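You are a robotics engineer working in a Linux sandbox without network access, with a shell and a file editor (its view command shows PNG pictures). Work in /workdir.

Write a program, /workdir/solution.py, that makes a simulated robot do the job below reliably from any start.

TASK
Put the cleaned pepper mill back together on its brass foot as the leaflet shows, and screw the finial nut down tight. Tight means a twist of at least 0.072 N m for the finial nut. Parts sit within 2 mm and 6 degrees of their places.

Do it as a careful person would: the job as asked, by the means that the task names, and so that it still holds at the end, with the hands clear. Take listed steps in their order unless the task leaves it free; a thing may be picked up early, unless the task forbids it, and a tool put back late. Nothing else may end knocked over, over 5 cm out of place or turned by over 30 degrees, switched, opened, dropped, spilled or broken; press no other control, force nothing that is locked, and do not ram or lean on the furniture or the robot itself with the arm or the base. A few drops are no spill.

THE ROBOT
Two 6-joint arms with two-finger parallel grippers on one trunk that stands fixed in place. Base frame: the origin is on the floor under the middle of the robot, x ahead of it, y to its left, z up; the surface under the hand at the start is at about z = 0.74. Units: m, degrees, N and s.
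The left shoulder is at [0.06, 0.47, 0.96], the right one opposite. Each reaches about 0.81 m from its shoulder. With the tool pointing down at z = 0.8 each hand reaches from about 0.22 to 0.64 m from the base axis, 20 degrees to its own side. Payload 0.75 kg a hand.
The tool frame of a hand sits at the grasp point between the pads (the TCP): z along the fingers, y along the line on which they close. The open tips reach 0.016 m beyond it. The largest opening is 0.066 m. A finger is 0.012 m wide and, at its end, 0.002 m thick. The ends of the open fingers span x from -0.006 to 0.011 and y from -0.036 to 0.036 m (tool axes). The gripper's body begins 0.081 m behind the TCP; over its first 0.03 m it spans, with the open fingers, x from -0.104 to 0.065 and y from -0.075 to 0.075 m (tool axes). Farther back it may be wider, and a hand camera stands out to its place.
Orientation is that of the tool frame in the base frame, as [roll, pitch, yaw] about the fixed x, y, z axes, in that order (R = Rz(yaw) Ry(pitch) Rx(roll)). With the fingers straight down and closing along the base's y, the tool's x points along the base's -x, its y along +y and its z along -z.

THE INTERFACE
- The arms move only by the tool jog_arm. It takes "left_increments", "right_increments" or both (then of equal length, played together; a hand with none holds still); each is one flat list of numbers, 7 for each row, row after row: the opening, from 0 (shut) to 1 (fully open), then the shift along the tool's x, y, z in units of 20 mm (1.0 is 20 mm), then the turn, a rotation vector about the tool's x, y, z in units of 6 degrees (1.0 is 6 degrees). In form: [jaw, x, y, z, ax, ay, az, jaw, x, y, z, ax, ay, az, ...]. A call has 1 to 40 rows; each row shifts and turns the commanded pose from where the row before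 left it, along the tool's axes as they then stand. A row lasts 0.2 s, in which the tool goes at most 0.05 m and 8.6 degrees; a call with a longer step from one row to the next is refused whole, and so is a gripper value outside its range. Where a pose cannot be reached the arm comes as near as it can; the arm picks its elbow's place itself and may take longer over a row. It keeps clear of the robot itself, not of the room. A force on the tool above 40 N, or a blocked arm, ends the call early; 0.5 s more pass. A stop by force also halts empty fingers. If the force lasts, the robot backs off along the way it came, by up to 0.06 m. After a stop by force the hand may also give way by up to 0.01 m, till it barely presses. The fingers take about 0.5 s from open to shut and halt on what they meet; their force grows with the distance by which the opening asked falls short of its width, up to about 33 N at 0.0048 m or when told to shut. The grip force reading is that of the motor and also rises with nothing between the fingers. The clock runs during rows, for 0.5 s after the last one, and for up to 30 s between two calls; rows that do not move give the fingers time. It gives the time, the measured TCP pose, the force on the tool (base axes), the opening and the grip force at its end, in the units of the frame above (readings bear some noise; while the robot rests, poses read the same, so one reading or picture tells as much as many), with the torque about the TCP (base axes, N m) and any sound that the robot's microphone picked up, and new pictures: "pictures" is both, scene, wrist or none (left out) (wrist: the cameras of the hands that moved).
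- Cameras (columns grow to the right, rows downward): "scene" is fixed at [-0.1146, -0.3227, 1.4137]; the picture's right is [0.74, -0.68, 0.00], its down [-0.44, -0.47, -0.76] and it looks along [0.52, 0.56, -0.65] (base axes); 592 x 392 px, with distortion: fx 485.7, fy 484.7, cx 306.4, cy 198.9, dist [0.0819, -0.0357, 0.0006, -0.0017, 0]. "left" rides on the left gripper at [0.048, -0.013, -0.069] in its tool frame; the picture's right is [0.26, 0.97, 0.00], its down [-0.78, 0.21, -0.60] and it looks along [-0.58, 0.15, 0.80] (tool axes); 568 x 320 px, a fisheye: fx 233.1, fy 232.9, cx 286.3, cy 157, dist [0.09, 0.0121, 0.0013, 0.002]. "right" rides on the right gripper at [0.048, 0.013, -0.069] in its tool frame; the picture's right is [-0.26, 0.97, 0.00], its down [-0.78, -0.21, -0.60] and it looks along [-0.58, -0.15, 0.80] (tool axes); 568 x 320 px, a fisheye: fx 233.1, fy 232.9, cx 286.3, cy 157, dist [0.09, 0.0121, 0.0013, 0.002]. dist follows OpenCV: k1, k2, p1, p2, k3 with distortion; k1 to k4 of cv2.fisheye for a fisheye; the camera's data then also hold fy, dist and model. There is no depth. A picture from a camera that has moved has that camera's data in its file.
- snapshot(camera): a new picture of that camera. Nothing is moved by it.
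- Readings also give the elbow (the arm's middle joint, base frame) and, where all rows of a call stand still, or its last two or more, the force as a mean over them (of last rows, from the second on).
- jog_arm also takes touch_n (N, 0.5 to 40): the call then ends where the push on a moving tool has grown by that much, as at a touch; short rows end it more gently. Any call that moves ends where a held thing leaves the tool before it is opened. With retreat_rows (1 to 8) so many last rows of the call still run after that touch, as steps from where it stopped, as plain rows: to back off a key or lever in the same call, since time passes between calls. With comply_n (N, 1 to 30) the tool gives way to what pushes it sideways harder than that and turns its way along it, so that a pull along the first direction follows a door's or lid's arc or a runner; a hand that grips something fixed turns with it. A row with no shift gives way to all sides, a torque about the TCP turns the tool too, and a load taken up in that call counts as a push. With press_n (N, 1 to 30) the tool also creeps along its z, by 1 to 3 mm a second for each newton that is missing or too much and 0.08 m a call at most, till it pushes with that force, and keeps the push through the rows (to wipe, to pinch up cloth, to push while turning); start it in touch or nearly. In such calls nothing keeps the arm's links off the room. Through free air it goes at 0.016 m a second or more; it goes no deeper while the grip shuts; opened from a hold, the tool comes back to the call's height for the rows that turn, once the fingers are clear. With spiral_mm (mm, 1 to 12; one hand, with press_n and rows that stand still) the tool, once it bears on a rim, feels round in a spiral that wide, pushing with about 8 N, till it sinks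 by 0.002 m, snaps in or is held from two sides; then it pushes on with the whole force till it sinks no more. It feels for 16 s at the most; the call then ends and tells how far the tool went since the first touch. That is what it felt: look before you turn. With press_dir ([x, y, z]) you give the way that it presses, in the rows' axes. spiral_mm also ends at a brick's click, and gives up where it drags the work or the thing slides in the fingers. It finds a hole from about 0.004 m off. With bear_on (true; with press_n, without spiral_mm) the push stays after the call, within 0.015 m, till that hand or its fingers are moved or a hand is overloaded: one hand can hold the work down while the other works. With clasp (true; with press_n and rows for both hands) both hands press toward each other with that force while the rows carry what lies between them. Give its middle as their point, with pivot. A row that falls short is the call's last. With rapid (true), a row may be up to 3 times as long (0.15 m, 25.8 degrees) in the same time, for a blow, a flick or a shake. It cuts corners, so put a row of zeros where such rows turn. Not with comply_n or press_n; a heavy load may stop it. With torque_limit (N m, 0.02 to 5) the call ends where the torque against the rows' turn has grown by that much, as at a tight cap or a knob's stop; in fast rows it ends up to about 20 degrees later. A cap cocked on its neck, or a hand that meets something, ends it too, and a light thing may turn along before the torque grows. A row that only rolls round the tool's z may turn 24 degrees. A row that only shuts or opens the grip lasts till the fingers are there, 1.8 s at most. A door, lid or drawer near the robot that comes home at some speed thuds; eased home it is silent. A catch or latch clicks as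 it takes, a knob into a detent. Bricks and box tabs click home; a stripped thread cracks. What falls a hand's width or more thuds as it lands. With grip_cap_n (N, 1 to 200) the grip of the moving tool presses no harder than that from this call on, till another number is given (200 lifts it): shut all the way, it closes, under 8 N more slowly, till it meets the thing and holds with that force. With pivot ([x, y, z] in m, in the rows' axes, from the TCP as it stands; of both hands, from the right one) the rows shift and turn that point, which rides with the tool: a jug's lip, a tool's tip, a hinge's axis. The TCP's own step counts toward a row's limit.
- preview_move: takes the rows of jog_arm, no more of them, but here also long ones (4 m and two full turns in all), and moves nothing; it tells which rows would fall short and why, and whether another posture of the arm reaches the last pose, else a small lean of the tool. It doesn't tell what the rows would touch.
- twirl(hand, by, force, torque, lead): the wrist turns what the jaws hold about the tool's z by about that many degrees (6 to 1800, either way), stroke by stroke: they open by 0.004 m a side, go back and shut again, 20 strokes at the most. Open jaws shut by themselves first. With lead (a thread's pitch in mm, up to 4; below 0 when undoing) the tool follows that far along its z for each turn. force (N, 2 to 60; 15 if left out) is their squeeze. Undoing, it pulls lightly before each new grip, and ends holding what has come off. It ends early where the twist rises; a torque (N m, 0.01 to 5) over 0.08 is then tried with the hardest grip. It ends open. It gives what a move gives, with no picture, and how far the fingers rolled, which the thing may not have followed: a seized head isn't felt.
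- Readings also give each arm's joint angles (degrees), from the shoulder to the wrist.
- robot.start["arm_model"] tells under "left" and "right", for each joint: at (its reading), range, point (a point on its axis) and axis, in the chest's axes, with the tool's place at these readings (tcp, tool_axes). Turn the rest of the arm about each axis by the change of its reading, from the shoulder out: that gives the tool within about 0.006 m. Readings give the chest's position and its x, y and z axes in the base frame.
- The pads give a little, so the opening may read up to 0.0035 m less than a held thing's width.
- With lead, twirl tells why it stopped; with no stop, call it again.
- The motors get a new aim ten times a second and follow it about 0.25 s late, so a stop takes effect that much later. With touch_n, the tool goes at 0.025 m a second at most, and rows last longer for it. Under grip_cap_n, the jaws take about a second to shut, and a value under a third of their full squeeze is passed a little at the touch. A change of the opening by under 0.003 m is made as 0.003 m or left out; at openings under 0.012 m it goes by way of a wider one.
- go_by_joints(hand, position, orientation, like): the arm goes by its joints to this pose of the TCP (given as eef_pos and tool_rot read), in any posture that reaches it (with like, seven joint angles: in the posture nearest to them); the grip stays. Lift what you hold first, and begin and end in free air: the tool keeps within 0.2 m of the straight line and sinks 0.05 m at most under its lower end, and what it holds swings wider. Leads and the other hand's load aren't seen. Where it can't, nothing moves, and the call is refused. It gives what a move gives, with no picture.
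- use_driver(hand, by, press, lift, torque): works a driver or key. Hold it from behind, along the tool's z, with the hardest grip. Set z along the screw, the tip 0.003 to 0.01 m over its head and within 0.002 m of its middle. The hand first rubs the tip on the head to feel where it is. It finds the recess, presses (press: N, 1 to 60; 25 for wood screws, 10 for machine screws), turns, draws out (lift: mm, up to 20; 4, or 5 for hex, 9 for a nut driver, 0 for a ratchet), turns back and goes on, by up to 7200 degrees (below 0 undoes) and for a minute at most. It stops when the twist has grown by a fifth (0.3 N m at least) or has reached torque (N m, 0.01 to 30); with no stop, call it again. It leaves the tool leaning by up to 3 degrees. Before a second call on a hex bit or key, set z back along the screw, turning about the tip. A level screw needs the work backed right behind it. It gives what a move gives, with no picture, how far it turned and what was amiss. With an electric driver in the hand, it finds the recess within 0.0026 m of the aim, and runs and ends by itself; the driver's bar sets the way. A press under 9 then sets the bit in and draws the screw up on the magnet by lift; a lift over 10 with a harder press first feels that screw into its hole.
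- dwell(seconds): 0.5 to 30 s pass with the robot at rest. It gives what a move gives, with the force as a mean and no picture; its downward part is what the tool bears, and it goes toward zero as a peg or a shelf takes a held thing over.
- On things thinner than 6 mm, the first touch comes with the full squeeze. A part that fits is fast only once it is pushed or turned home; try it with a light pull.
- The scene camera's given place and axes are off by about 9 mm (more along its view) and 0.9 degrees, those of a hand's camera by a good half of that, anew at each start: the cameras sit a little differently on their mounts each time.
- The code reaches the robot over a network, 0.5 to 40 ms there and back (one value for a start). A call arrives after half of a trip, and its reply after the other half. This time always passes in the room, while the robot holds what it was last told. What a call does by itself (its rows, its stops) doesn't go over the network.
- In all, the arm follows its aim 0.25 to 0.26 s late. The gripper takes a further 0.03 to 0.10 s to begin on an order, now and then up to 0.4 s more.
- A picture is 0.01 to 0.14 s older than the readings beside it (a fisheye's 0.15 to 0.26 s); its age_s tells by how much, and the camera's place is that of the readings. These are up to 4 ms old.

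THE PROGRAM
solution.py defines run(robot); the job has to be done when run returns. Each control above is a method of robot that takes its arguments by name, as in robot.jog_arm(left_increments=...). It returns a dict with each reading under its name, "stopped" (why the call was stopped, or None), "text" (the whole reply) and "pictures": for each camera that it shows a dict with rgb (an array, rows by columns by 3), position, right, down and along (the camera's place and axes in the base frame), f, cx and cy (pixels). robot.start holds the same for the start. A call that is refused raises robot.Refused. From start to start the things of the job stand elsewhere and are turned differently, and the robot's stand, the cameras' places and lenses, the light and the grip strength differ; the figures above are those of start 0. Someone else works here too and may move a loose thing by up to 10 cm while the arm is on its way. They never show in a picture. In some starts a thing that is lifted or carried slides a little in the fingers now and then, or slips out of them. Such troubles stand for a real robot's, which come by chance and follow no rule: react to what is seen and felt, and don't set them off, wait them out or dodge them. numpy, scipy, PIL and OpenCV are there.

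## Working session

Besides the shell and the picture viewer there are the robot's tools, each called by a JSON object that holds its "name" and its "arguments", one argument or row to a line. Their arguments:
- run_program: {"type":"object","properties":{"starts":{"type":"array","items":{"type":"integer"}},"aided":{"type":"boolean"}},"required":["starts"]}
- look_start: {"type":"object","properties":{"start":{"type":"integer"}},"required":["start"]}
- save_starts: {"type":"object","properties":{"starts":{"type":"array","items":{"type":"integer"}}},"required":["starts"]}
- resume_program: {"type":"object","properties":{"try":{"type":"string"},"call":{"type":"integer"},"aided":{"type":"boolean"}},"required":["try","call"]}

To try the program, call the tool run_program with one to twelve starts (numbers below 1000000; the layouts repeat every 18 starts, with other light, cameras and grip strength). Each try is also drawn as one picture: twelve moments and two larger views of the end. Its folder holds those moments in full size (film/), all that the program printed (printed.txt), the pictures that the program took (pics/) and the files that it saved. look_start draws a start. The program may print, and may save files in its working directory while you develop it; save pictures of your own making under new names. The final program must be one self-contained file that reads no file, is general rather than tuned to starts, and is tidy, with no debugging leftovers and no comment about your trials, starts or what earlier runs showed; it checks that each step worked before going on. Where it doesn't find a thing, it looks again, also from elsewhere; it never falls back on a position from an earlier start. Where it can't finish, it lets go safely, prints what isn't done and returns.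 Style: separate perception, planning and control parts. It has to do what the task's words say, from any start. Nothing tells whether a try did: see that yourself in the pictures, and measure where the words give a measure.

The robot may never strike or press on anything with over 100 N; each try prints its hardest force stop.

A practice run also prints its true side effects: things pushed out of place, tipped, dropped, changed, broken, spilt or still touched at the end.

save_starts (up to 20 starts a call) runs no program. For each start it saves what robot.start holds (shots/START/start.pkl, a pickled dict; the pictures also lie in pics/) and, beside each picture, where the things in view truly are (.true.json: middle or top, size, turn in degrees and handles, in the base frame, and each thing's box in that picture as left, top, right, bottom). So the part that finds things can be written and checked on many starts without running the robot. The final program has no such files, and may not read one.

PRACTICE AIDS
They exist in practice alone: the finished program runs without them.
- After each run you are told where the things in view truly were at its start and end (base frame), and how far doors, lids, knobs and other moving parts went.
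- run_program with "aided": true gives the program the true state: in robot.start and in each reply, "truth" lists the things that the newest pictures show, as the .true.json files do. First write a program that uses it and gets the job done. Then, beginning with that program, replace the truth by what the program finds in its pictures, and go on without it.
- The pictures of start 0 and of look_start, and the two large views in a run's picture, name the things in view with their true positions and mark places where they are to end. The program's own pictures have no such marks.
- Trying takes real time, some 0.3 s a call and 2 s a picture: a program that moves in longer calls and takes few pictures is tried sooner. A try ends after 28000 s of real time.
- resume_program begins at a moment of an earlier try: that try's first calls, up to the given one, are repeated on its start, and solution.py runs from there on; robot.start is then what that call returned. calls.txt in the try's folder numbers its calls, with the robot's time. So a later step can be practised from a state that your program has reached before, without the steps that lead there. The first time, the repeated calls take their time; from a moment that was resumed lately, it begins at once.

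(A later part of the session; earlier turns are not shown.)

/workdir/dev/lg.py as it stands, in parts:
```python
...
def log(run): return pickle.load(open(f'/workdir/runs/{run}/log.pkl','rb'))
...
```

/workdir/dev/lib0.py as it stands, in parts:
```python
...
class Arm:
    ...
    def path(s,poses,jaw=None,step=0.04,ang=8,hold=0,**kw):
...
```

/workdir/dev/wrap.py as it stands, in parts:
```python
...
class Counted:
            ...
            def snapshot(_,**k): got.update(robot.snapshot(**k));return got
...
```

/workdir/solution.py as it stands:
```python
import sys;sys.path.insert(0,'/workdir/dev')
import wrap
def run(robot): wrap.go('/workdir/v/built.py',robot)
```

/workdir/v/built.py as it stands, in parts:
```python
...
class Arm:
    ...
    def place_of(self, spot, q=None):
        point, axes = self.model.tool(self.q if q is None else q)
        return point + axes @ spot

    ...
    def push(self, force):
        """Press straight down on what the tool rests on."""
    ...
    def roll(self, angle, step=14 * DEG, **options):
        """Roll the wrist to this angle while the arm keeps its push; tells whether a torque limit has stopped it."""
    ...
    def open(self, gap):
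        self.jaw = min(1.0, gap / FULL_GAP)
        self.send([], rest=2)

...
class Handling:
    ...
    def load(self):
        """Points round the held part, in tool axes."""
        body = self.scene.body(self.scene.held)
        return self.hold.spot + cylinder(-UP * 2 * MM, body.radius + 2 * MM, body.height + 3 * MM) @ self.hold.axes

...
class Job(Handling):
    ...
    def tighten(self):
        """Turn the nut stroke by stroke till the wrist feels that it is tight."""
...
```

```bash
cd /workdir && cat dev/wrap.py; for s in 41 39 31 32 38 40; do echo == $s; ls runs/034_start$s | tr '\n' ' '; grep -h -E "# turns|# push|torque" runs/034_start$s/*.txt runs/034_start$s/*.log 2>/dev/null | cut -c1-110 | head -60; done
```

```text
"""development wrapper: logs calls, pictures and truth around the real program"""
import sys,pickle,traceback,glob,os,json;sys.path[:0]=['/workdir/dev']
import numpy as np
np.set_printoptions(precision=1,suppress=True,linewidth=200)
SKIP={'run','call','go','insist','_send','_picture','g','<lambda>','<module>','follow','move','send','picture','main','<listcomp>','resume','f'}
class Counted:
    def __init__(s,r,n=0): s.r=r;s.n=n;s.start=r.start;s.Refused=r.Refused
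    def __getattr__(s,k):
        def f(**a): s.n+=1;return getattr(s.r,k)(**a)
        return f
def dump(G,job,robot,name):
    class P(pickle.Pickler):
        def persistent_id(s,o):
            if isinstance(o,G['Part']): return o.name
            if o is robot: return 'robot'
    P(open('state_%s_%d.pkl'%(name.replace(' ',''),robot.n),'wb')).dump(job)
def load(G,robot,path):
    class U(pickle.Unpickler):
        def persistent_load(s,i): return robot if i=='robot' else [p for p in G['PARTS'] if p.name==i][0]
    return U(open(path,'rb')).load()
cur={}
def install(G,robot):
    LOG=[];Arm=G['Arm'];Job=G['Job'];cur['log']=LOG
    def where():
        return '/'.join(f.name for f in traceback.extract_stack()[:-2] if f.filename=='prog.py' and f.name not in SKIP)
    send=Arm.send;picture=Arm.picture;init=Job.__init__
    def _init(s,*a): init(s,*a);cur['job']=s
    def _send(s,*a,**k):
        try: return send(s,*a,**k)
        finally:
            j=cur['job'];r=s.reply
            LOG.append(dict(k='move',w=where(),h=s.hand,t=r['time'],n=robot.n,aim=s.aim,q=s.q,gap=s.gap,pose=s.pose,f=r[s.hand+'_ft_force'],mf=r.get(s.hand+'_mean force'),tq=r[s.hand+'_ft_torque'],built=j.scene.built,held=j.scene.held and j.scene.held.name,spot=j.hold and j.hold.spot))
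            x=[l[:110] for l in r['text'].split('\n') if not l.startswith(('time','left_','right_','chest','left joints','right joints','stops so far'))]
            if x: print('  ! %.0f'%r['time'],where(),x)
    def _picture(s):
        got={}
        class R:
            def snapshot(_,**k): got.update(robot.snapshot(**k));return got
        s.robot=R()
        try: p=picture(s)
        finally: s.robot=robot
        j=cur['job'];d=dict(got['pictures'][s.hand]);d['rgb']=G['cv2'].imencode('.png',d['rgb'])[1]
        tr={t['name']:t for t in got.get('truth',[])}
        LOG.append(dict(k='pic',w=where(),h=s.hand,t=s.reply['time'],n=robot.n,q=s.q,gap=s.gap,data=d,truth=tr,model=(s.model.mount_at,s.model.mount_axes,s.model.errors),built=j.scene.built,held=j.scene.held and j.scene.held.name,spot=j.hold and j.hold.spot,marks={p.name:m.place for p,m in j.scene.marks.items()},fallen={p.name:(f.tilt,f.heading) for p,f in j.scene.fallen.items()},note=cur.get('note')))
        return p
    Arm.send=_send;Arm.picture=_picture;Job.__init__=_init
    side=open('trace.txt','w')
    def now(): return max(A.reply['time'] for A in cur['job'].arms.values())
    def _print(*a):
        t=' '.join(map(str,a));print('%.0f'%now(),t,file=side,flush=True)
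        if not t.startswith(('turns','#')): print('%.0f'%now(),t,flush=True)
    G['print']=_print
    def trace(name,save=False):
        f=getattr(Job,name)
        def g(s,*a,**k):
            d=[x.name if hasattr(x,'name') else '%s yaw %.0f tilt %.0f room %.0f at %s'%(x.hand,*np.degrees(G['yaw_and_tilt'](x.axes)),x.room*1e3,np.round(x.point[:2]*100)) for x in a if hasattr(x,'name') or hasattr(x,'room')]
            if save: dump(G,s,robot,name+str(s.scene.built))
            else: _print('#',name,*d)
            return f(s,*a,**k)
        setattr(Job,name,g)
    for n in ('take','set_down','align','take_off','examine'):
        if hasattr(Job,n): trace(n)
    for n in ('fit','tighten','recover','place_foot'):
        if hasattr(Job,n): trace(n,True)
    return LOG
def go(path,robot,main=None,state=None):
    import types;m=types.ModuleType('prog');sys.modules['prog']=m;G=m.__dict__
    src=open(path).read();open('prog.py','w').write(src)
    robot=Counted(robot,int(state[:-4].split('_')[-1]) if state else 0)
    exec(compile(src,'prog.py','exec'),G);LOG=install(G,robot)
    try:
        if state: cur['job']=load(G,robot,state);main(G,cur['job'])
        elif main: main(G,robot)
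        else: G['run'](robot)
    except Exception as e: print('ENDED',repr(e),[(f.name,f.lineno) for f in traceback.extract_tb(e.__traceback__)[-4:]])
    finally:
        pickle.dump(LOG,open('log.pkl','wb'));print('calls',robot.n)
== 41
calls.txt film film.png log.pkl pics printed.txt prog.py solution.py state_fit10_446.pkl state_fit10_455.pkl state_fit1_66.pkl state_fit2_107.pkl state_fit3_142.pkl state_fit4_184.pkl state_fit4_195.pkl state_fit5_232.pkl state_fit6_268.pkl state_fit7_338.pkl state_fit8_373.pkl state_fit9_412.pkl state_place_foot1_46.pkl state_recover10_450.pkl state_recover11_660.pkl state_recover4_190.pkl state_tighten11_489.pkl state_tighten11_665.pkl trace.txt   ! 816 tighten/stroke/roll ['stopped in row 18 (left hand): the torque grew by the amount asked; the commande
  ! 964 tighten/stroke/roll ['stopped in row 8 (left hand): the torque grew by the amount asked; the commanded
636 # turns 0.89 False [338.1 194.  871.8]
672 # turns 1.78 False [338.6 194.1 873. ]
696 # turns 2.67 False [338.1 194.1 872.1]
720 # turns 3.57 False [337.9 194.4 871.5]
743 # turns 4.46 False [337.4 194.6 871.3]
767 # turns 5.35 False [337.7 194.5 870.4]
791 # turns 6.24 False [335.4 196.6 867.2]
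816 # turns 6.90 True [334.4 199.5 863.8]
833 # push 8 False [334.4 201.1 866.8]
840 # push 10 False [332.8 202.6 863. ]
856 # push 12 False [330.7 202.5 864.1]
872 # push 14 False [328.8 202.7 862.7]
889 # push 16 False [326.5 203.7 862.3]
906 # push 16 False [325.6 205.8 862.2]
923 # push 16 False [324.3 203.8 862.2]
939 # push 16 False [322.8 204.2 862.2]
964 # push 16 True [322.2 203.9 862.4]
== 39
calls.txt film film.png log.pkl pics printed.txt prog.py solution.py state_fit10_571.pkl state_fit1_67.pkl state_fit2_108.pkl state_fit3_144.pkl state_fit4_185.pkl state_fit5_224.pkl state_fit6_362.pkl state_fit7_406.pkl state_fit8_448.pkl state_fit8_479.pkl state_fit9_537.pkl state_place_foot1_46.pkl state_recover8_475.pkl state_tighten11_605.pkl trace.txt   ! 1001 tighten/stroke/roll ['stopped in row 23 (left hand): the torque grew by the amount asked; the command
  ! 1081 tighten/stroke/roll ['stopped in row 7 (left hand): the torque grew by the amount asked; the commande
845 # turns 0.88 False [286.4   2.2 875.7]
882 # turns 1.76 False [286.    2.9 870.7]
905 # turns 2.64 False [285.5   2.8 871.7]
929 # turns 3.52 False [285.2   3.3 870.7]
953 # turns 4.40 False [285.2   3.4 870.2]
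976 # turns 5.28 False [284.7   3.9 868.8]
1001 # turns 6.11 True [284.3   4.  869.2]
1033 # push 8 False [284.5   5.8 865.7]
1049 # push 10 False [284.2   6.1 864.2]
1065 # push 12 False [283.7   5.7 864.3]
1081 # push 14 True [282.9   4.7 864.1]
== 31
calls.txt film film.png log.pkl pics printed.txt prog.py solution.py state_fit10_497.pkl state_fit1_71.pkl state_fit2_108.pkl state_fit3_174.pkl state_fit3_183.pkl state_fit4_255.pkl state_fit5_297.pkl state_fit6_342.pkl state_fit7_377.pkl state_fit8_416.pkl state_fit9_457.pkl state_place_foot1_46.pkl state_recover3_178.pkl state_tighten11_531.pkl trace.txt   ! 904 tighten/stroke/roll ['stopped in row 25 (left hand): the torque grew by the amount asked; the commande
  ! 972 tighten/stroke/roll ['stopped in row 9 (left hand): the torque grew by the amount asked; the commanded
737 # turns 0.89 False [237.6  58.7 868. ]
774 # turns 1.79 False [237.3  59.3 873.1]
798 # turns 2.69 False [234.7  61.7 868.5]
827 # turns 3.58 False [237.4  59.2 869. ]
852 # turns 4.48 False [236.6  59.8 870.6]
875 # turns 5.37 False [236.7  60.1 870. ]
904 # turns 6.27 True [237.   62.9 864.1]
924 # push 8 False [238.2  63.6 866. ]
939 # push 10 False [237.2  65.  863.2]
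956 # push 12 False [235.4  64.4 861.9]
972 # push 14 True [235.7  66.8 861.6]
== 32
calls.txt film film.png log.pkl pics printed.txt prog.py solution.py state_fit10_417.pkl state_fit1_46.pkl state_fit2_86.pkl state_fit3_122.pkl state_fit4_158.pkl state_fit5_195.pkl state_fit6_235.pkl state_fit7_273.pkl state_fit8_308.pkl state_fit9_381.pkl state_place_foot1_46.pkl state_tighten11_452.pkl trace.txt   ! 760 tighten/stroke/roll ['stopped in row 22 (left hand): the torque grew by the amount asked; the commande
  ! 814 tighten/stroke/roll ['stopped in row 7 (left hand): the torque grew by the amount asked; the commanded
594 # turns 0.89 False [467.4 141.4 874.3]
632 # turns 1.77 False [466.7 141.9 870.5]
656 # turns 2.66 False [467.4 141.8 871.8]
680 # turns 3.55 False [466.6 141.8 870.8]
708 # turns 4.44 False [467.  141.5 868.7]
732 # turns 5.32 False [466.6 141.8 869.6]
760 # turns 6.11 True [466.5 141.7 865.9]
781 # push 8 False [463.6 142.6 865.8]
798 # push 10 False [462.7 140.3 865.1]
814 # push 12 True [459.1 143.5 862.7]
== 38
calls.txt film film.png log.pkl pics printed.txt prog.py solution.py state_fit10_450.pkl state_fit1_46.pkl state_fit2_91.pkl state_fit3_129.pkl state_fit4_167.pkl state_fit5_204.pkl state_fit6_245.pkl state_fit7_314.pkl state_fit8_353.pkl state_fit9_418.pkl state_place_foot1_46.pkl state_tighten11_502.pkl trace.txt   ! 838 tighten/stroke/roll ['stopped in row 8 (left hand): the torque grew by the amount asked; the commanded
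  ! 877 tighten/stroke/roll ['stopped in row 6 (left hand): the torque grew by the amount asked; the commanded
660 # turns 0.87 False [484.4 212.8 872.2]
699 # turns 1.73 False [483.6 213.1 873. ]
725 # turns 2.60 False [483.3 213.4 871.3]
749 # turns 3.46 False [482.6 213.3 869.7]
773 # turns 4.33 False [481.1 213.7 870.4]
796 # turns 5.19 False [480.5 214.3 870.9]
818 # turns 6.06 False [478.7 214.5 869.8]
838 # turns 6.31 True [479.1 217.2 866.9]
845 # push 8 False [478.3 217.2 864.7]
862 # push 10 False [475.9 218.1 864.7]
877 # push 12 True [475.  218.5 865.2]
== 40
calls.txt film film.png log.pkl pics printed.txt prog.py solution.py state_fit10_531.pkl state_fit1_46.pkl state_fit2_124.pkl state_fit2_86.pkl state_fit3_193.pkl state_fit4_227.pkl state_fit5_262.pkl state_fit6_303.pkl state_fit7_368.pkl state_fit8_435.pkl state_fit9_500.pkl state_place_foot1_46.pkl state_recover2_119.pkl state_tighten11_565.pkl trace.txt   ! 955 tighten/stroke/roll ['stopped in row 2 (left hand): the torque grew by the amount asked; the commanded
  ! 958 tighten/stroke/roll ['stopped in row 3 (left hand): the torque grew by the amount asked; the commanded
782 # turns 0.88 False [368.8 276.8 873.1]
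822 # turns 1.76 False [369.4 276.5 872.4]
847 # turns 2.64 False [369.4 276.8 871.9]
871 # turns 3.51 False [368.4 277.1 871.1]
896 # turns 4.39 False [369.6 276.8 870.7]
919 # turns 5.27 False [368.8 277.  870.2]
939 # turns 6.15 False [368.4 277.3 869.3]
955 # turns 6.16 True [368.5 277.5 869.1]
958 # push 8 True [368.5 277.4 869.1]
```

```bash
cd /workdir && cat dev/lg.py; cat > dev/h1.py <<'E'
import sys,pickle,numpy as np
np.set_printoptions(precision=2,suppress=True,linewidth=200)
sys.path.insert(0,'/workdir/dev')
L=pickle.load(open('/workdir/runs/%s/log.pkl'%sys.argv[1],'rb'))
t0=float(sys.argv[2])
for e in L:
    if e['t']<t0: continue
    if e['k']=='pic':
        tr=e['truth']
        print('%.0f PIC'%e['t'],{k[:6]:(np.round(np.array(v.get('middle'))*1e3,1).tolist(),v.get('turn',v.get('turned'))) for k,v in tr.items() if k in('mill foot','finial nut','mill head')})
    elif 'stroke' in e['w'] or 'grip' in e['w']:
        p,a=e['pose'];print('%.0f'%e['t'],e['w'][-22:],'q5 %.1f aim %.1f'%(np.degrees(e['q'][5]),np.degrees(e['aim'][5])),'tip',np.round((p+a[:,2]*.016)*1e3,1),'gap %.1f'%(e['gap']*1e3),'f',np.array(e['f']),'tq',np.array(e['tq']))
E
python dev/h1.py 034_start41 760
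```

```text
import sys;sys.path[:0]=['/workdir/dev','/workdir/src']
from j_job import *
import pickle,mont,time,glob
np.set_printoptions(precision=2,suppress=True,linewidth=200)
BY={p.name:p for p in PARTS}
def log(run): return pickle.load(open(f'/workdir/runs/{run}/log.pkl','rb'))
def pic(r):
    m=ArmModel(r['h'],*r['model'][:2]);m.set_errors(r['model'][2]);d=dict(r['data']);d['rgb']=cv2.imdecode(d['rgb'],1)
    p=Picture(d,m,r['q'],r['gap']);p.r=r;return p
def pics(run,f=lambda r:True): return [pic(r) for r in log(run) if r['k']=='pic' and f(r)]
def crop(p,shape=None,place=None,centre=None,size=70,zoom=3,color=(0,0,255)):
    c=p.project(place+UP*shape.height/2 if centre is None else centre).round().astype(int)
    im=cv2.copyMakeBorder(p.rgb[...,::-1],200,200,200,200,0);c=c.clip(-100,[660,410]);im=im[c[1]+200-size:c[1]+200+size,c[0]+200-size:c[0]+200+size]
    im=cv2.resize(im,None,fx=zoom,fy=zoom,interpolation=cv2.INTER_CUBIC)
    if shape:
        pts=shape.contours(p.eye-place,0.0025)[0]+place
        for u in (p.project(pts[p.shows(pts)])-c+size+0.5)*zoom-0.5: cv2.circle(im,tuple(u.round().astype(int)),1,color,-1)
    return im
767 tighten/stroke/roll q5 -159.4 aim -160.0 tip [337.7 194.5 870.4] gap 21.1 f [ 2.5 -2.3 10.3] tq [0.12 0.11 0.17]Traceback (most recent call last):
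  File "/workdir/dev/h1.py", line 10, in <module>
    print('%.0f PIC'%e['t'],{k[:6]:(np.round(np.array(v.get('middle'))*1e3,1).tolist(),v.get('turn',v.get('turned'))) for k,v in tr.items() if k in('mill foot','finial nut','mill head')})
                                             ~~~~~~~~~~~~~~~~~~~~~~~~~^~~~
TypeError: unsupported operand type(s) for *: 'NoneType' and 'float'
```

```bash
cd /workdir && python - <<'E'
import pickle
L=pickle.load(open('runs/034_start41/log.pkl','rb'))
e=[e for e in L if e['k']=='pic'][-4]
print(e['truth'])
E
```

```text
{'mill foot': {'name': 'mill foot', 'centre': [0.325, 0.199, 0.807], 'size': [0.064, 0.064, 0.134], 'yaw': 116.0, 'tilt': 0, 'foot_top_z': [0.74, 0.874]}, 'cone burr': {'name': 'cone burr', 'centre': [0.325, 0.199, 0.76], 'size': [0.023, 0.023, 0.017], 'yaw': -150.0, 'tilt': 0, 'foot_top_z': [0.752, 0.769]}, 'ring burr': {'name': 'ring burr', 'centre': [0.325, 0.199, 0.759], 'size': [0.032, 0.032, 0.014], 'yaw': 150.0, 'tilt': 0, 'foot_top_z': [0.752, 0.766]}, 'spring': {'name': 'spring', 'centre': [0.325, 0.199, 0.777], 'size': [0.014, 0.014, 0.016], 'yaw': -52.0, 'tilt': 0, 'foot_top_z': [0.769, 0.785]}, 'shaft guide': {'name': 'shaft guide', 'centre': [0.325, 0.199, 0.789], 'size': [0.037, 0.037, 0.008], 'yaw': -110.0, 'tilt': 0, 'foot_top_z': [0.785, 0.793]}, 'tall barrel': {'name': 'tall barrel', 'centre': [0.325, 0.198, 0.776], 'size': [0.058, 0.058, 0.048], 'yaw': -158.0, 'tilt': 0, 'foot_top_z': [0.752, 0.8]}, 'brass band': {'name': 'brass band', 'centre': [0.325, 0.198, 0.8], 'size': [0.054, 0.054, 0.012], 'yaw': -130.0, 'tilt': 0, 'foot_top_z': [0.794, 0.806]}, 'short barrel': {'name': 'short barrel', 'centre': [0.325, 0.198, 0.815], 'size': [0.056, 0.056, 0.029], 'yaw': 15.0, 'tilt': 0, 'foot_top_z': [0.801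, 0.83]}, 'drive plate': {'name': 'drive plate', 'centre': [0.325, 0.199, 0.836], 'size': [0.039, 0.039, 0.012], 'yaw': 27.0, 'tilt': 0, 'foot_top_z': [0.83, 0.842]}, 'mill head': {'name': 'mill head', 'centre': [0.325, 0.199, 0.847], 'size': [0.057, 0.057, 0.032], 'yaw': 89.0, 'tilt': 0, 'foot_top_z': [0.831, 0.863]}, 'finial nut': {'name': 'finial nut', 'centre': [0.325, 0.199, 0.873], 'size': [0.022, 0.022, 0.02], 'yaw': 91.0, 'tilt': 0, 'foot_top_z': [0.863, 0.883]}, 'blue napkin': {'name': 'blue napkin', 'centre': [0.45, -0.361, 0.759], 'corners': [[0.378, -0.426, 0.741], [0.444, -0.469, 0.742], [0.547, -0.282, 0.745], [0.42, -0.243, 0.743]], 'top_z': 0.804, 'own_corners': [[0.366, -0.363, 0.75], [0.444, -0.469, 0.742], [0.492, -0.262, 0.76], [0.42, -0.243, 0.743]], 'lies_open': 0.21}, 'pepper mill leaflet': {'name': 'pepper mill leaflet', 'centre': [0.731, 0.221, 0.873], 'size': [0.42, 0.193, 0.265], 'yaw': -91.0, 'tilt': 0, 'foot_top_z': [0.74, 1.005]}}
```

```bash
cd /workdir && sed -i "s/v.get('middle')/v['centre']/; s/v.get('turn',v.get('turned'))/v['yaw'],v['tilt']/" dev/h1.py && python dev/h1.py 034_start41 760 | cut -c1-190
```

```text
767 tighten/stroke/roll q5 -159.4 aim -160.0 tip [337.7 194.5 870.4] gap 21.1 f [ 2.5 -2.3 10.3] tq [0.12 0.11 0.17]
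776 PIC {'mill f': ([340.0, 191.0, 807.0], 9.0, 0), 'mill h': ([340.0, 191.0, 847.0], -18.0, 0), 'finial': ([340.0, 191.0, 874.0], -89.0, 0)}
780 tighten/close_on/grip q5 161.0 aim 160.7 tip [337.4 194.9 870.5] gap 21.1 f [-0.5 -0.1  5.6] tq [0.13 0.05 0.11]
781 tighten/stroke/push q5 161.0 aim 161.0 tip [337.5 194.9 870.5] gap 21.1 f [ 4.5 -2.6 10.6] tq [ 0.06  0.16 -0.01]
791 tighten/stroke/roll q5 -159.9 aim -160.0 tip [335.4 196.6 867.2] gap 20.7 f [ 2.  -2.3  6.8] tq [0.23 0.   0.18]
800 PIC {'mill f': ([338.0, 193.0, 807.0], -19.0, 0), 'mill h': ([338.0, 193.0, 847.0], -46.0, 0), 'finial': ([338.0, 193.0, 873.0], -25.0, 0)}
806 tighten/close_on/grip q5 161.4 aim 161.7 tip [335.7 197.3 868.7] gap 20.7 f [0.3 1.1 3.3] tq [-0.05  0.02 -0.05]
808 tighten/stroke/push q5 161.4 aim 161.4 tip [335.8 197.2 868.6] gap 20.7 f [ 3.9 -3.1 10.5] tq [0.07 0.15 0.02]
816 tighten/stroke/roll q5 -77.4 aim -77.4 tip [334.4 199.5 863.8] gap 20.2 f [-2.4  2.3  0.8] tq [-0.13 -0.04 -0.18]
824 PIC {'mill f': ([337.0, 197.0, 807.0], 142.0, 0), 'mill h': ([336.0, 197.0, 847.0], 115.0, 0), 'finial': ([337.0, 197.0, 873.0], 129.0, 0)}
827 tighten/close_on/grip q5 161.1 aim 160.6 tip [334.4 200.5 869.5] gap 21.1 f [-0.3 -0.7  4.6] tq [ 0.19 -0.05  0.06]
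829 tighten/stroke/push q5 161.0 aim 161.1 tip [334.4 200.5 869.4] gap 21.1 f [ 0.8 -0.7 15.3] tq [0.07 0.03 0.03]
833 tighten/stroke/roll q5 146.4 aim 146.1 tip [334.4 201.1 866.8] gap 21.0 f [ 2.5 -4.  10.3] tq [0.11 0.04 0.18]
834 tighten/stroke/push q5 146.3 aim 146.4 tip [334.4 201.2 866.2] gap 21.0 f [ 1.1 -2.7 15.7] tq [0.08 0.1  0.01]
840 tighten/stroke/roll q5 132.3 aim 131.4 tip [332.8 202.6 863. ] gap 20.4 f [ 1.8 -0.8 10.4] tq [-0.1   0.05  0.12]
845 PIC {'mill f': ([335.0, 197.0, 807.0], 138.0, 0), 'mill h': ([334.0, 197.0, 847.0], 111.0, 0), 'finial': ([335.0, 197.0, 873.0], 124.0, 0)}
850 tighten/close_on/grip q5 160.7 aim 160.4 tip [332.1 200.6 869.6] gap 21.0 f [ 0.7 -0.5  3.6] tq [0.08 0.07 0.1 ]
851 tighten/stroke/push q5 160.5 aim 160.7 tip [332.2 201.2 867.3] gap 21.0 f [ 1.9 -1.9 12.2] tq [ 0.06 -0.05  0.08]
856 tighten/stroke/roll q5 146.2 aim 145.7 tip [330.7 202.5 864.1] gap 21.0 f [ 0.  -0.7 10.4] tq [ 0.01 -0.14  0.19]
861 PIC {'mill f': ([333.0, 197.0, 807.0], 135.0, 0), 'mill h': ([333.0, 197.0, 847.0], 107.0, 0), 'finial': ([333.0, 197.0, 873.0], 120.0, 0)}
866 tighten/close_on/grip q5 161.2 aim 161.4 tip [330.8 200.6 869.4] gap 20.9 f [-0.1  0.1  4.8] tq [ 0.07  0.06 -0.04]
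868 tighten/stroke/push q5 161.1 aim 161.2 tip [330.4 201.6 865.2] gap 20.8 f [ 3.  -1.  13.6] tq [-0.03 -0.02  0.05]
872 tighten/stroke/roll q5 146.6 aim 146.2 tip [328.8 202.7 862.7] gap 20.8 f [-0.3 -0.1 10.5] tq [ 0.01 -0.05  0.26]
877 PIC {'mill f': ([330.0, 198.0, 807.0], 129.0, 0), 'mill h': ([330.0, 198.0, 847.0], 102.0, 0), 'finial': ([330.0, 198.0, 873.0], 113.0, 0)}
881 tighten/close_on/grip q5 161.1 aim 161.4 tip [328.1 202.1 869.2] gap 20.8 f [-2.8  3.2  2.4] tq [-0.12 -0.11  0.  ]
883 tighten/stroke/push q5 161.1 aim 161.1 tip [327.8 202.9 864.3] gap 20.5 f [ 4.6 -4.7 15.8] tq [0.06 0.12 0.03]
889 tighten/stroke/roll q5 147.0 aim 146.1 tip [326.5 203.7 862.3] gap 20.4 f [ 1.5 -2.  12. ] tq [-0.2  -0.06  0.22]
894 PIC {'mill f': ([329.0, 199.0, 807.0], 125.0, 0), 'mill h': ([328.0, 199.0, 847.0], 98.0, 0), 'finial': ([329.0, 199.0, 873.0], 103.0, 0)}
899 tighten/close_on/grip q5 161.3 aim 161.4 tip [326.4 203.2 868.7] gap 21.0 f [ 2.8 -2.1  5. ] tq [-0.01  0.2  -0.11]
901 tighten/stroke/push q5 161.3 aim 161.3 tip [326.  203.8 863.5] gap 20.9 f [ 4.2 -3.7 15.2] tq [0.03 0.16 0.03]
906 tighten/stroke/roll q5 147.5 aim 146.3 tip [325.6 205.8 862.2] gap 20.2 f [ 0.3 -0.2 14.5] tq [-0.17 -0.09  0.33]
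911 PIC {'mill f': ([328.0, 199.0, 807.0], 124.0, 0), 'mill h': ([328.0, 199.0, 847.0], 97.0, 0), 'finial': ([328.0, 199.0, 873.0], 100.0, 0)}
916 tighten/close_on/grip q5 161.1 aim 161.5 tip [326.4 202.2 869.6] gap 21.1 f [ 1.  -2.5  5.6] tq [0.15 0.04 0.03]
918 tighten/stroke/push q5 161.1 aim 161.1 tip [325.9 202.7 864.9] gap 21.1 f [ 3.9 -3.7 15.6] tq [0.06 0.1  0.  ]
923 tighten/stroke/roll q5 147.1 aim 146.1 tip [324.3 203.8 862.2] gap 20.4 f [-0.5 -1.6 12.3] tq [-0.17 -0.11  0.27]
928 PIC {'mill f': ([326.0, 199.0, 807.0], 120.0, 0), 'mill h': ([326.0, 199.0, 847.0], 92.0, 0), 'finial': ([326.0, 199.0, 873.0], 95.0, 0)}
932 tighten/close_on/grip q5 161.3 aim 161.7 tip [324.6 202.9 869.9] gap 21.1 f [ 3.8 -2.7  6.3] tq [ 0.07  0.16 -0.07]
933 tighten/stroke/push q5 161.4 aim 161.3 tip [323.8 203.4 864.8] gap 21.2 f [ 2.8 -4.7 15.1] tq [0.05 0.09 0.09]
939 tighten/stroke/roll q5 147.0 aim 146.3 tip [322.8 204.2 862.2] gap 20.7 f [ 1.5 -3.  13.9] tq [-0.26 -0.01  0.17]
948 PIC {'mill f': ([325.0, 199.0, 807.0], 116.0, 0), 'mill h': ([325.0, 199.0, 847.0], 89.0, 0), 'finial': ([325.0, 199.0, 873.0], 91.0, 0)}
951 PIC {'mill f': ([325.0, 199.0, 807.0], 116.0, 0), 'mill h': ([325.0, 199.0, 847.0], 89.0, 0), 'finial': ([325.0, 199.0, 873.0], 91.0, 0)}
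952 PIC {'mill f': ([325.0, 199.0, 807.0], 116.0, 0), 'mill h': ([325.0, 199.0, 847.0], 89.0, 0), 'finial': ([325.0, 199.0, 873.0], 91.0, 0)}
958 tighten/close_on/grip q5 161.5 aim 161.7 tip [322.5 202.8 868. ] gap 21.1 f [ 2.5 -3.   4.4] tq [ 0.12 -0.04 -0.03]
960 tighten/stroke/push q5 161.5 aim 161.5 tip [322.2 203.5 863. ] gap 20.9 f [ 4.4 -4.2 15.1] tq [0.1  0.04 0.01]
964 tighten/stroke/roll q5 153.0 aim 153.0 tip [322.2 203.9 862.4] gap 20.9 f [-1.9  2.1  0.7] tq [ 0.   -0.02 -0.13]
966 tighten/stroke/push q5 153.1 aim 153.0 tip [322.2 203.8 862.1] gap 20.8 f [-0.2  0.6 23.8] tq [-0.16 -0.01 -0.03]
967 tighten/stroke/roll q5 148.5 aim 147.0 tip [322.3 203.9 862.1] gap 20.9 f [-0.1  0.6 22.8] tq [0.02 0.17 0.35]
978 PIC {'mill f': ([325.0, 199.0, 807.0], 115.0, 0), 'mill h': ([324.0, 199.0, 847.0], 88.0, 0), 'finial': ([325.0, 199.0, 873.0], 80.0, 0)}
```

```bash
cd /workdir && grep -l -i -E "torque|twirl|tq" dev/*.py | xargs ls -lt --time-style=full-iso | cut -c25-; cat dev/exp.py dev/res.py; ls runs | tr '\n' ' '; du -sh runs
```

```text
  752 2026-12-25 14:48:25.779336958 +0000 dev/h1.py
 4432 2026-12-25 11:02:43.966187244 +0000 dev/wrap.py
  259 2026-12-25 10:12:12.303305451 +0000 dev/c1.py
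 1498 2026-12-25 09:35:12.203459230 +0000 dev/r1.py
  452 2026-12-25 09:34:32.890446829 +0000 dev/a8.py
  654 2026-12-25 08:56:24.627756367 +0000 dev/a2.py
  929 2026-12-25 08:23:36.989608532 +0000 dev/w3.py
 1479 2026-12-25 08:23:36.987525339 +0000 dev/t5.py
 3283 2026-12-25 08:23:36.986643757 +0000 dev/ex2.py
 1119 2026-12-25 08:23:36.986059167 +0000 dev/dry.py
import sys
open('/workdir/solution.py','w').write(f"import sys;sys.path.insert(0,'/workdir/dev')\nimport wrap,{sys.argv[1]}\ndef run(robot): wrap.go('/workdir/v/built.py',robot,{sys.argv[1]}.main)\n")
import sys,glob
run,state,mod=sys.argv[1:4]
f=sorted(glob.glob(f'/workdir/runs/{run}/state_{state}_*.pkl'),key=lambda f:int(f[:-4].split('_')[-1]))[int(sys.argv[4]) if len(sys.argv)>4 else 0]
open('/workdir/solution.py','w').write(f"import sys;sys.path.insert(0,'/workdir/dev')\nimport wrap,{mod}\ndef run(robot): wrap.go('/workdir/v/built.py',robot,{mod}.main,'{f}')\n")
print(run,'call',f[:-4].split('_')[-1])
002_start0 003_start0 004_start0 004_start13 004_start9 005_start0 005_start1 005_start11 005_start12 005_start13 005_start16 005_start2 005_start3 005_start4 005_start5 005_start6 005_start8 006_start13 007_start13 008_start13 009_start13 010_start13 011_start13 012_start13 013_start13 014_start13 015_start13 016_start13 017_start13 017_start2 018_start13 019_start13 019_start2 019_start5 020_start0 020_start11 020_start13 020_start14 021_start0 021_start1 021_start13 021_start2 021_start3 021_start4 021_start5 021_start6 022_start13 023_start0 023_start13 023_start14 023_start3 023_start4 023_start7 024_start1 024_start5 024_start7 024_start8 025_start27 025_start28 026_start0 026_start10 026_start12 026_start15 026_start3 026_start9 027_start3 028_start0 028_start10 028_start12 028_start15 028_start6 028_start9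 029_start28 029_start6 030_start0 030_start10 030_start15 030_start3 031_start0 031_start13 031_start3 032_start28 032_start29 032_start30 032_start31 032_start32 032_start33 032_start34 032_start35 033_start32 034_start31 034_start32 034_start36 034_start37 034_start38 034_start39 034_start40 034_start41 4.4G	runs
```

```bash
cd /workdir && for s in 40 36 37; do echo == $s; t=$(grep -h "# turns" runs/034_start$s/trace.txt | awk '$4>5{print $1; exit}'); python dev/h1.py 034_start$s $t | cut -c1-170; done
```

```text
== 40
928 PIC {'mill f': ([371.0, 282.0, 807.0], 110.0, 0), 'mill h': ([371.0, 282.0, 847.0], -171.0, 0), 'finial': ([371.0, 282.0, 874.0], 20.0, 0)}
932 tighten/close_on/grip q5 156.3 aim 156.2 tip [368.7 276.6 870.4] gap 20.4 f [ 2.  -0.5  5.1] tq [-0.03  0.13  0.19]
933 tighten/stroke/push q5 156.4 aim 156.3 tip [368.8 276.9 870.2] gap 20.4 f [-0.7 -0.8  9.8] tq [-0.27 -0.14  0.15]
939 tighten/stroke/roll q5 -159.6 aim -160.0 tip [368.4 277.3 869.3] gap 20.4 f [-3.1  1.3  7.7] tq [-0.06 -0.14  0.23]
948 PIC {'mill f': ([370.0, 282.0, 807.0], 102.0, 0), 'mill h': ([370.0, 282.0, 847.0], -180.0, 0), 'finial': ([370.0, 282.0, 873.0], 66.0, 0)}
953 tighten/close_on/grip q5 156.7 aim 156.6 tip [367.9 277.3 869.3] gap 21.0 f [0.5 1.5 4.2] tq [0.07 0.09 0.13]
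954 tighten/stroke/push q5 156.7 aim 156.7 tip [368.1 277.4 869.2] gap 21.0 f [ 3.  -2.  11.5] tq [-0.03  0.28  0.06]
955 tighten/stroke/roll q5 152.6 aim 152.6 tip [368.5 277.5 869.1] gap 20.8 f [ 0.5 -0.7  0. ] tq [ 0.03  0.01 -0.13]
957 tighten/stroke/push q5 153.1 aim 152.6 tip [368.6 277.7 869.1] gap 20.8 f [ 2.5 -0.3 14.8] tq [-0.11  0.21 -0.08]
958 tighten/stroke/roll q5 152.0 aim 152.0 tip [368.5 277.4 869.1] gap 20.8 f [ 0.4 -1.   1.5] tq [ 0.05  0.15 -0.18]
959 tighten/stroke/push q5 152.5 aim 152.0 tip [368.7 277.5 868.9] gap 20.8 f [ 2.5 -0.6 17.1] tq [-0.08  0.22 -0.05]
961 tighten/stroke/roll q5 147.5 aim 146.0 tip [368.3 277.5 868.8] gap 21.0 f [ 3.1 -3.1 17.6] tq [-0.03  0.22  0.4 ]
972 PIC {'mill f': ([370.0, 282.0, 807.0], 100.0, 0), 'mill h': ([370.0, 282.0, 847.0], 178.0, 0), 'finial': ([370.0, 282.0, 873.0], 57.0, 0)}
== 36
803 tighten/stroke/roll q5 -159.5 aim -160.0 tip [403.6 219.8 869.9] gap 20.5 f [ 6.3 -4.9 10.4] tq [-0.02  0.22  0.21]
812 PIC {'mill f': ([406.0, 218.0, 807.0], 140.0, 0), 'mill h': ([406.0, 217.0, 847.0], -20.0, 0), 'finial': ([406.0, 218.0, 874.0], -14.0, 0)}
817 tighten/close_on/grip q5 157.4 aim 157.2 tip [403.4 220.5 869.8] gap 20.5 f [ 2.2 -1.9  4.3] tq [0.07 0.24 0.09]
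819 tighten/stroke/push q5 157.3 aim 157.4 tip [403.8 220.5 869.7] gap 20.5 f [ 3.8 -2.7 11.3] tq [0.08 0.28 0.09]
827 tighten/stroke/roll q5 -132.5 aim -132.5 tip [402.7 221.1 868.9] gap 20.5 f [-1.9  1.5 -0.8] tq [-0.15 -0.2  -0.22]
828 tighten/stroke/push q5 -132.4 aim -132.5 tip [402.8 221.  868.7] gap 20.5 f [ 3.1 -2.2 15.5] tq [0.01 0.31 0.05]
829 tighten/stroke/roll q5 -133.9 aim -133.9 tip [402.8 221.1 868.8] gap 20.5 f [-1.5  1.3  0.4] tq [-0.04 -0.1  -0.17]
831 tighten/stroke/push q5 -133.7 aim -133.9 tip [402.9 221.1 868.7] gap 20.5 f [ 4.4 -3.1 14.1] tq [-0.01  0.19 -0.11]
833 tighten/stroke/roll q5 -138.6 aim -139.9 tip [402.7 221.2 868.5] gap 20.5 f [ 3.3 -3.4 16. ] tq [-0.06  0.28  0.34]
844 PIC {'mill f': ([406.0, 219.0, 807.0], 136.0, 0), 'mill h': ([406.0, 219.0, 847.0], -24.0, 0), 'finial': ([406.0, 219.0, 873.0], 51.0, 0)}
== 37
785 tighten/stroke/roll q5 -159.5 aim -160.0 tip [237.5 -22.  870.4] gap 20.7 f [ 1.  -8.3 11.7] tq [0.23 0.09 0.12]
795 PIC {'mill f': ([245.0, -24.0, 807.0], -159.0, 0), 'mill h': ([245.0, -24.0, 847.0], -100.0, 0), 'finial': ([245.0, -24.0, 874.0], -7.0, 0)}
801 tighten/close_on/grip q5 160.4 aim 160.6 tip [237.6 -21.  868. ] gap 20.8 f [-1.4 -0.1  2.8] tq [ 0.16  0.17 -0.01]
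803 tighten/stroke/push q5 160.4 aim 160.4 tip [237.7 -21.  867.8] gap 20.8 f [-2.6  6.6  7.2] tq [-0.11 -0.05  0.02]
810 tighten/stroke/roll q5 -107.5 aim -107.5 tip [235.6 -21.2 866.5] gap 20.6 f [-2.2  7.7 -2.5] tq [-0.17 -0.13 -0.11]
819 PIC {'mill f': ([245.0, -23.0, 807.0], -161.0, 0), 'mill h': ([245.0, -24.0, 847.0], -103.0, 0), 'finial': ([245.0, -23.0, 873.0], 81.0, 0)}
826 tighten/close_on/grip q5 159.9 aim 160.0 tip [236.7 -20.8 867.3] gap 20.7 f [-1.9  3.3  1.3] tq [-0.04 -0.22  0.09]
827 tighten/stroke/push q5 159.8 aim 159.9 tip [236.6 -20.9 867.1] gap 20.7 f [-2.   6.5 12.3] tq [-0.09  0.   -0.03]
832 tighten/stroke/roll q5 148.6 aim 148.6 tip [236.8 -20.7 864.4] gap 20.0 f [-3.4  7.9 -0.1] tq [-0.17 -0.18 -0.05]
833 tighten/stroke/push q5 148.5 aim 148.6 tip [236.7 -20.9 864.1] gap 20.0 f [ 0.8 -0.1 14.5] tq [ 0.17  0.09 -0.06]
835 tighten/stroke/roll q5 143.3 aim 142.6 tip [236.7 -21.  864. ] gap 20.0 f [ 0.3 -3.1 16. ] tq [0.21 0.01 0.25]
846 PIC {'mill f': ([245.0, -23.0, 807.0], -162.0, 0), 'mill h': ([245.0, -23.0, 847.0], -103.0, 0), 'finial': ([245.0, -23.0, 873.0], 74.0, 0)}
```

```bash
cd /workdir && cat > dev/n1.py <<'E'
import numpy as np,math
def main(G,job):
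    DEG=G['DEG'];Job=G['Job'];import wrap
    robot=job.arms['left'].robot
    def state(tag):
        arm=job.arm
        r=robot.snapshot(camera=arm.hand);tr={t['name']:t for t in r['truth']}
        d=[robot.dwell(seconds=0.5) for _ in range(3)]
        tq=np.mean([x[arm.hand+'_ft_torque'][2] for x in d]);f=np.mean([x[arm.hand+'_ft_force'] for x in d],0)
        n,ft=tr['finial nut'],tr['mill foot']
        print(tag,'q5 %.1f lag %.2f tq %.2f'%(arm.q[5]/DEG,(arm.q[5]-arm.aim[5])/DEG,tq),'f',np.round(f,0),'z %.1f'%(arm.place_of([0,0,.016])[2]*1e3),'gap %.1f g %.0f'%(arm.gap*1e3,arm.reply[arm.hand+'_grip_force']),'foot',ft['yaw'],ft['tilt'],'rel',(n['yaw']-ft['yaw']+180)%360-180,flush=True)
    def stroke():
        arm=job.arm;start=arm.q[5]
        if job.turns<5.95:
            arm.push(4)
            arm.roll(max(-160*DEG,start-(5.97-job.turns)*2*math.pi),torque_limit=0.05)
            job.turns+=(start-arm.q[5])/(2*math.pi);return
        state('gripped')
        arm.push(2)
        for i in range(16):
            arm.roll(arm.aim[5]-6*DEG,1.5*DEG);state('p2')
        for p in (5,8,11):
            arm.push(p);state('push %d'%p)
            for i in range(4):
                arm.roll(arm.aim[5]-4*DEG,1.5*DEG);state('p%d'%p)
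        raise SystemExit
    job.stroke=stroke
    try: job.tighten()
    except SystemExit: pass
E
python dev/res.py 034_start40 tighten11 n1
```

```text
034_start40 call 565
```

{"name": "resume_program", "arguments": {
  "try": "034_start40",
  "call": 565,
  "aided": true
}}

```text
start 40: the program ran to its end; ended at 794 s after 0 calls; force stops 0; side effects: none; picture: runs/035_start40/film.png
truly, at the start (base frame, m): mill foot middle [0.372, 0.28, 0.807], turned 112.0 degrees; cone burr middle [0.451, 0.042, 0.749], turned -145.0 degrees; ring burr middle [0.526, -0.053, 0.747], turned -147.0 degrees; spring middle [0.293, 0.36, 0.748], turned -134.0 degrees; shaft guide middle [0.31, 0.027, 0.744], turned -146.0 degrees; tall barrel middle [0.409, 0.154, 0.764], turned 142.0 degrees; brass band middle [0.344, -0.124, 0.746], turned -64.0 degrees; short barrel middle [0.448, -0.066, 0.754], turned -113.0 degrees; drive plate middle [0.445, -0.204, 0.746], turned -100.0 degrees; mill head middle [0.508, 0.13, 0.756], turned 167.0 degrees; finial nut middle [0.27, 0.306, 0.75], turned -65.0 degrees; pepper mill leaflet middle [0.683, 0.14, 0.873], turned -90.0 degrees
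truly, at the end (base frame, m): mill foot middle [0.371, 0.282, 0.807], turned 111.0 degrees; tall barrel middle [0.372, 0.281, 0.776], turned 154.0 degrees; brass band middle [0.372, 0.282, 0.8], turned -22.0 degrees; short barrel middle [0.372, 0.282, 0.815], turned -68.0 degrees; mill head middle [0.371, 0.282, 0.847], turned -170.0 degrees; finial nut middle [0.371, 0.282, 0.877], turned 162.0 degrees; blue napkin middle [0.4, -0.411, 0.759], its own corners [[0.316, -0.414, 0.75], [0.394, -0.519, 0.742], [0.442, -0.312, 0.76], [0.369, -0.293, 0.743]], 21% lying open; pepper mill leaflet middle [0.683, 0.14, 0.873], turned -90.0 degrees
ENDED AttributeError("Can't get local object 'main.<locals>.stroke'") [('go', 72), ('main', 28), ('g', 57), ('dump', 16)]
calls 565
```

```bash
cd /workdir && sed -i 's/    job.stroke=stroke/    Job.stroke=lambda s:stroke()/' dev/n1.py
```

```text
(no output)
```

{"name": "resume_program", "arguments": {
  "try": "034_start40",
  "call": 565,
  "aided": true
}}

```text
start 40: the program ran to its end; ended at 1101 s after 246 calls; force stops 0; side effects: pm knob is still touched; picture: runs/036_start40/film.png
truly, at the start (base frame, m): mill foot middle [0.372, 0.28, 0.807], turned 112.0 degrees; cone burr middle [0.451, 0.042, 0.749], turned -145.0 degrees; ring burr middle [0.526, -0.053, 0.747], turned -147.0 degrees; spring middle [0.293, 0.36, 0.748], turned -134.0 degrees; shaft guide middle [0.31, 0.027, 0.744], turned -146.0 degrees; tall barrel middle [0.409, 0.154, 0.764], turned 142.0 degrees; brass band middle [0.344, -0.124, 0.746], turned -64.0 degrees; short barrel middle [0.448, -0.066, 0.754], turned -113.0 degrees; drive plate middle [0.445, -0.204, 0.746], turned -100.0 degrees; mill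 head middle [0.508, 0.13, 0.756], turned 167.0 degrees; finial nut middle [0.27, 0.306, 0.75], turned -65.0 degrees; pepper mill leaflet middle [0.683, 0.14, 0.873], turned -90.0 degrees
truly, at the end (base frame, m): mill foot middle [0.37, 0.283, 0.807], turned 43.0 degrees; tall barrel middle [0.37, 0.283, 0.776], turned 86.0 degrees; brass band middle [0.37, 0.283, 0.8], turned -90.0 degrees; short barrel middle [0.371, 0.283, 0.815], turned -137.0 degrees; mill head middle [0.37, 0.284, 0.847], turned 121.0 degrees; finial nut middle [0.37, 0.283, 0.873], turned -2.0 degrees; blue napkin middle [0.4, -0.411, 0.759], its own corners [[0.316, -0.414, 0.75], [0.394, -0.519, 0.742], [0.442, -0.312, 0.76], [0.369, -0.293, 0.743]], 21% lying open; pepper mill leaflet middle [0.683, 0.14, 0.873], turned -90.0 degrees
5 133.5 lag 0.81 tq 0.19 f [-0. -0.  7.] z 869.6 gap 20.6 g 33 foot 110.0 0 rel -3.0
p2 q5 127.1 lag 0.47 tq 0.16 f [ 1. -1.  9.] z 869.6 gap 20.6 g 33 foot 109.0 0 rel -9.0
p2 q5 121.2 lag 0.56 tq 0.21 f [ 3. -3. 10.] z 869.5 gap 20.6 g 33 foot 109.0 0 rel -14.0
p2 q5 115.0 lag 0.29 tq 0.17 f [-2.  0.  8.] z 869.6 gap 20.6 g 33 foot 108.0 0 rel -19.0
p2 q5 109.3 lag 0.63 tq 0.16 f [ 0. -0.  6.] z 869.5 gap 20.6 g 33 foot 107.0 0 rel -24.0
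p2 q5 103.2 lag 0.53 tq 0.22 f [ 2. -1.  9.] z 869.5 gap 20.6 g 33 foot 106.0 0 rel -29.0
p2 q5 97.3 lag 0.66 tq 0.19 f [ 1. -1.  8.] z 869.5 gap 20.6 g 33 foot 103.0 0 rel -32.0
p2 q5 91.2 lag 0.54 tq 0.19 f [ 0. -1.  8.] z 869.5 gap 20.6 g 33 foot 97.0 0 rel -32.0
p2 q5 85.3 lag 0.66 tq 0.20 f [ 1. -1.  8.] z 869.6 gap 20.6 g 33 foot 93.0 0 rel -33.0
p2 q5 79.0 lag 0.37 tq 0.18 f [-1.  1.  6.] z 869.4 gap 20.6 g 33 foot 87.0 0 rel -33.0
p2 q5 73.3 lag 0.67 tq 0.21 f [-0. -0.  8.] z 869.4 gap 20.6 g 34 foot 82.0 0 rel -34.0
p2 q5 67.1 lag 0.43 tq 0.22 f [ 0. -0.  8.] z 869.4 gap 20.6 g 33 foot 76.0 0 rel -34.0
p2 q5 61.1 lag 0.45 tq 0.17 f [-3.  2.  5.] z 869.4 gap 20.6 g 33 foot 71.0 0 rel -35.0
push 5 q5 60.8 lag -0.30 tq 0.03 f [ 1. -1. 10.] z 869.3 gap 20.6 g 33 foot 71.0 0 rel -35.0
p5 q5 57.7 lag 0.56 tq 0.21 f [ 1. -1. 12.] z 869.3 gap 20.6 g 33 foot 70.0 0 rel -37.0
p5 q5 53.7 lag 0.59 tq 0.27 f [ 2. -2. 11.] z 869.3 gap 20.6 g 33 foot 67.0 0 rel -38.0
p5 q5 49.9 lag 0.80 tq 0.27 f [ 2. -2. 11.] z 869.2 gap 20.6 g 33 foot 64.0 0 rel -38.0
p5 q5 45.3 lag 0.16 tq 0.18 f [ 1. -1. 10.] z 869.1 gap 20.6 g 33 foot 60.0 0 rel -39.0
push 8 q5 45.4 lag 0.08 tq 0.11 f [ 1. -1. 15.] z 869.1 gap 20.6 g 32 foot 60.0 0 rel -39.0
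p8 q5 42.2 lag 0.94 tq 0.30 f [ 2. -2. 14.] z 869.0 gap 20.6 g 33 foot 59.0 0 rel -41.0
p8 q5 38.3 lag 1.00 tq 0.28 f [-0. -1. 13.] z 868.9 gap 20.6 g 33 foot 56.0 0 rel -41.0
p8 q5 34.2 lag 0.91 tq 0.27 f [ 1. -1. 14.] z 868.9 gap 20.6 g 32 foot 53.0 0 rel -42.0
p8 q5 30.3 lag 1.04 tq 0.25 f [-0. -0. 14.] z 868.9 gap 20.6 g 33 foot 50.0 0 rel -43.0
push 11 q5 30.0 lag -0.29 tq 0.02 f [ 1. -1. 18.] z 868.8 gap 20.6 g 33 foot 50.0 0 rel -43.0
p11 q5 26.5 lag 0.23 tq 0.25 f [-2.  1. 17.] z 868.0 gap 20.8 g 33 foot 50.0 0 rel -43.0
p11 q5 22.9 lag 0.55 tq 0.21 f [-3.  2. 15.] z 867.9 gap 20.8 g 33 foot 48.0 0 rel -44.0
p11 q5 19.3 lag 0.97 tq 0.31 f [ 2. -2. 17.] z 868.1 gap 20.8 g 33 foot 45.0 0 rel -44.0
p11 q5 15.5 lag 1.16 tq 0.29 f [-2.  1. 16.] z 868.0 gap 20.8 g 33 foot 43.0 0 rel -45.0
calls 811
```

```bash
cd /workdir && python dev/res.py 034_start41 tighten11 n1; sed -i 's/range(16)/range(14)/' dev/n1.py
```

```text
034_start41 call 489
```

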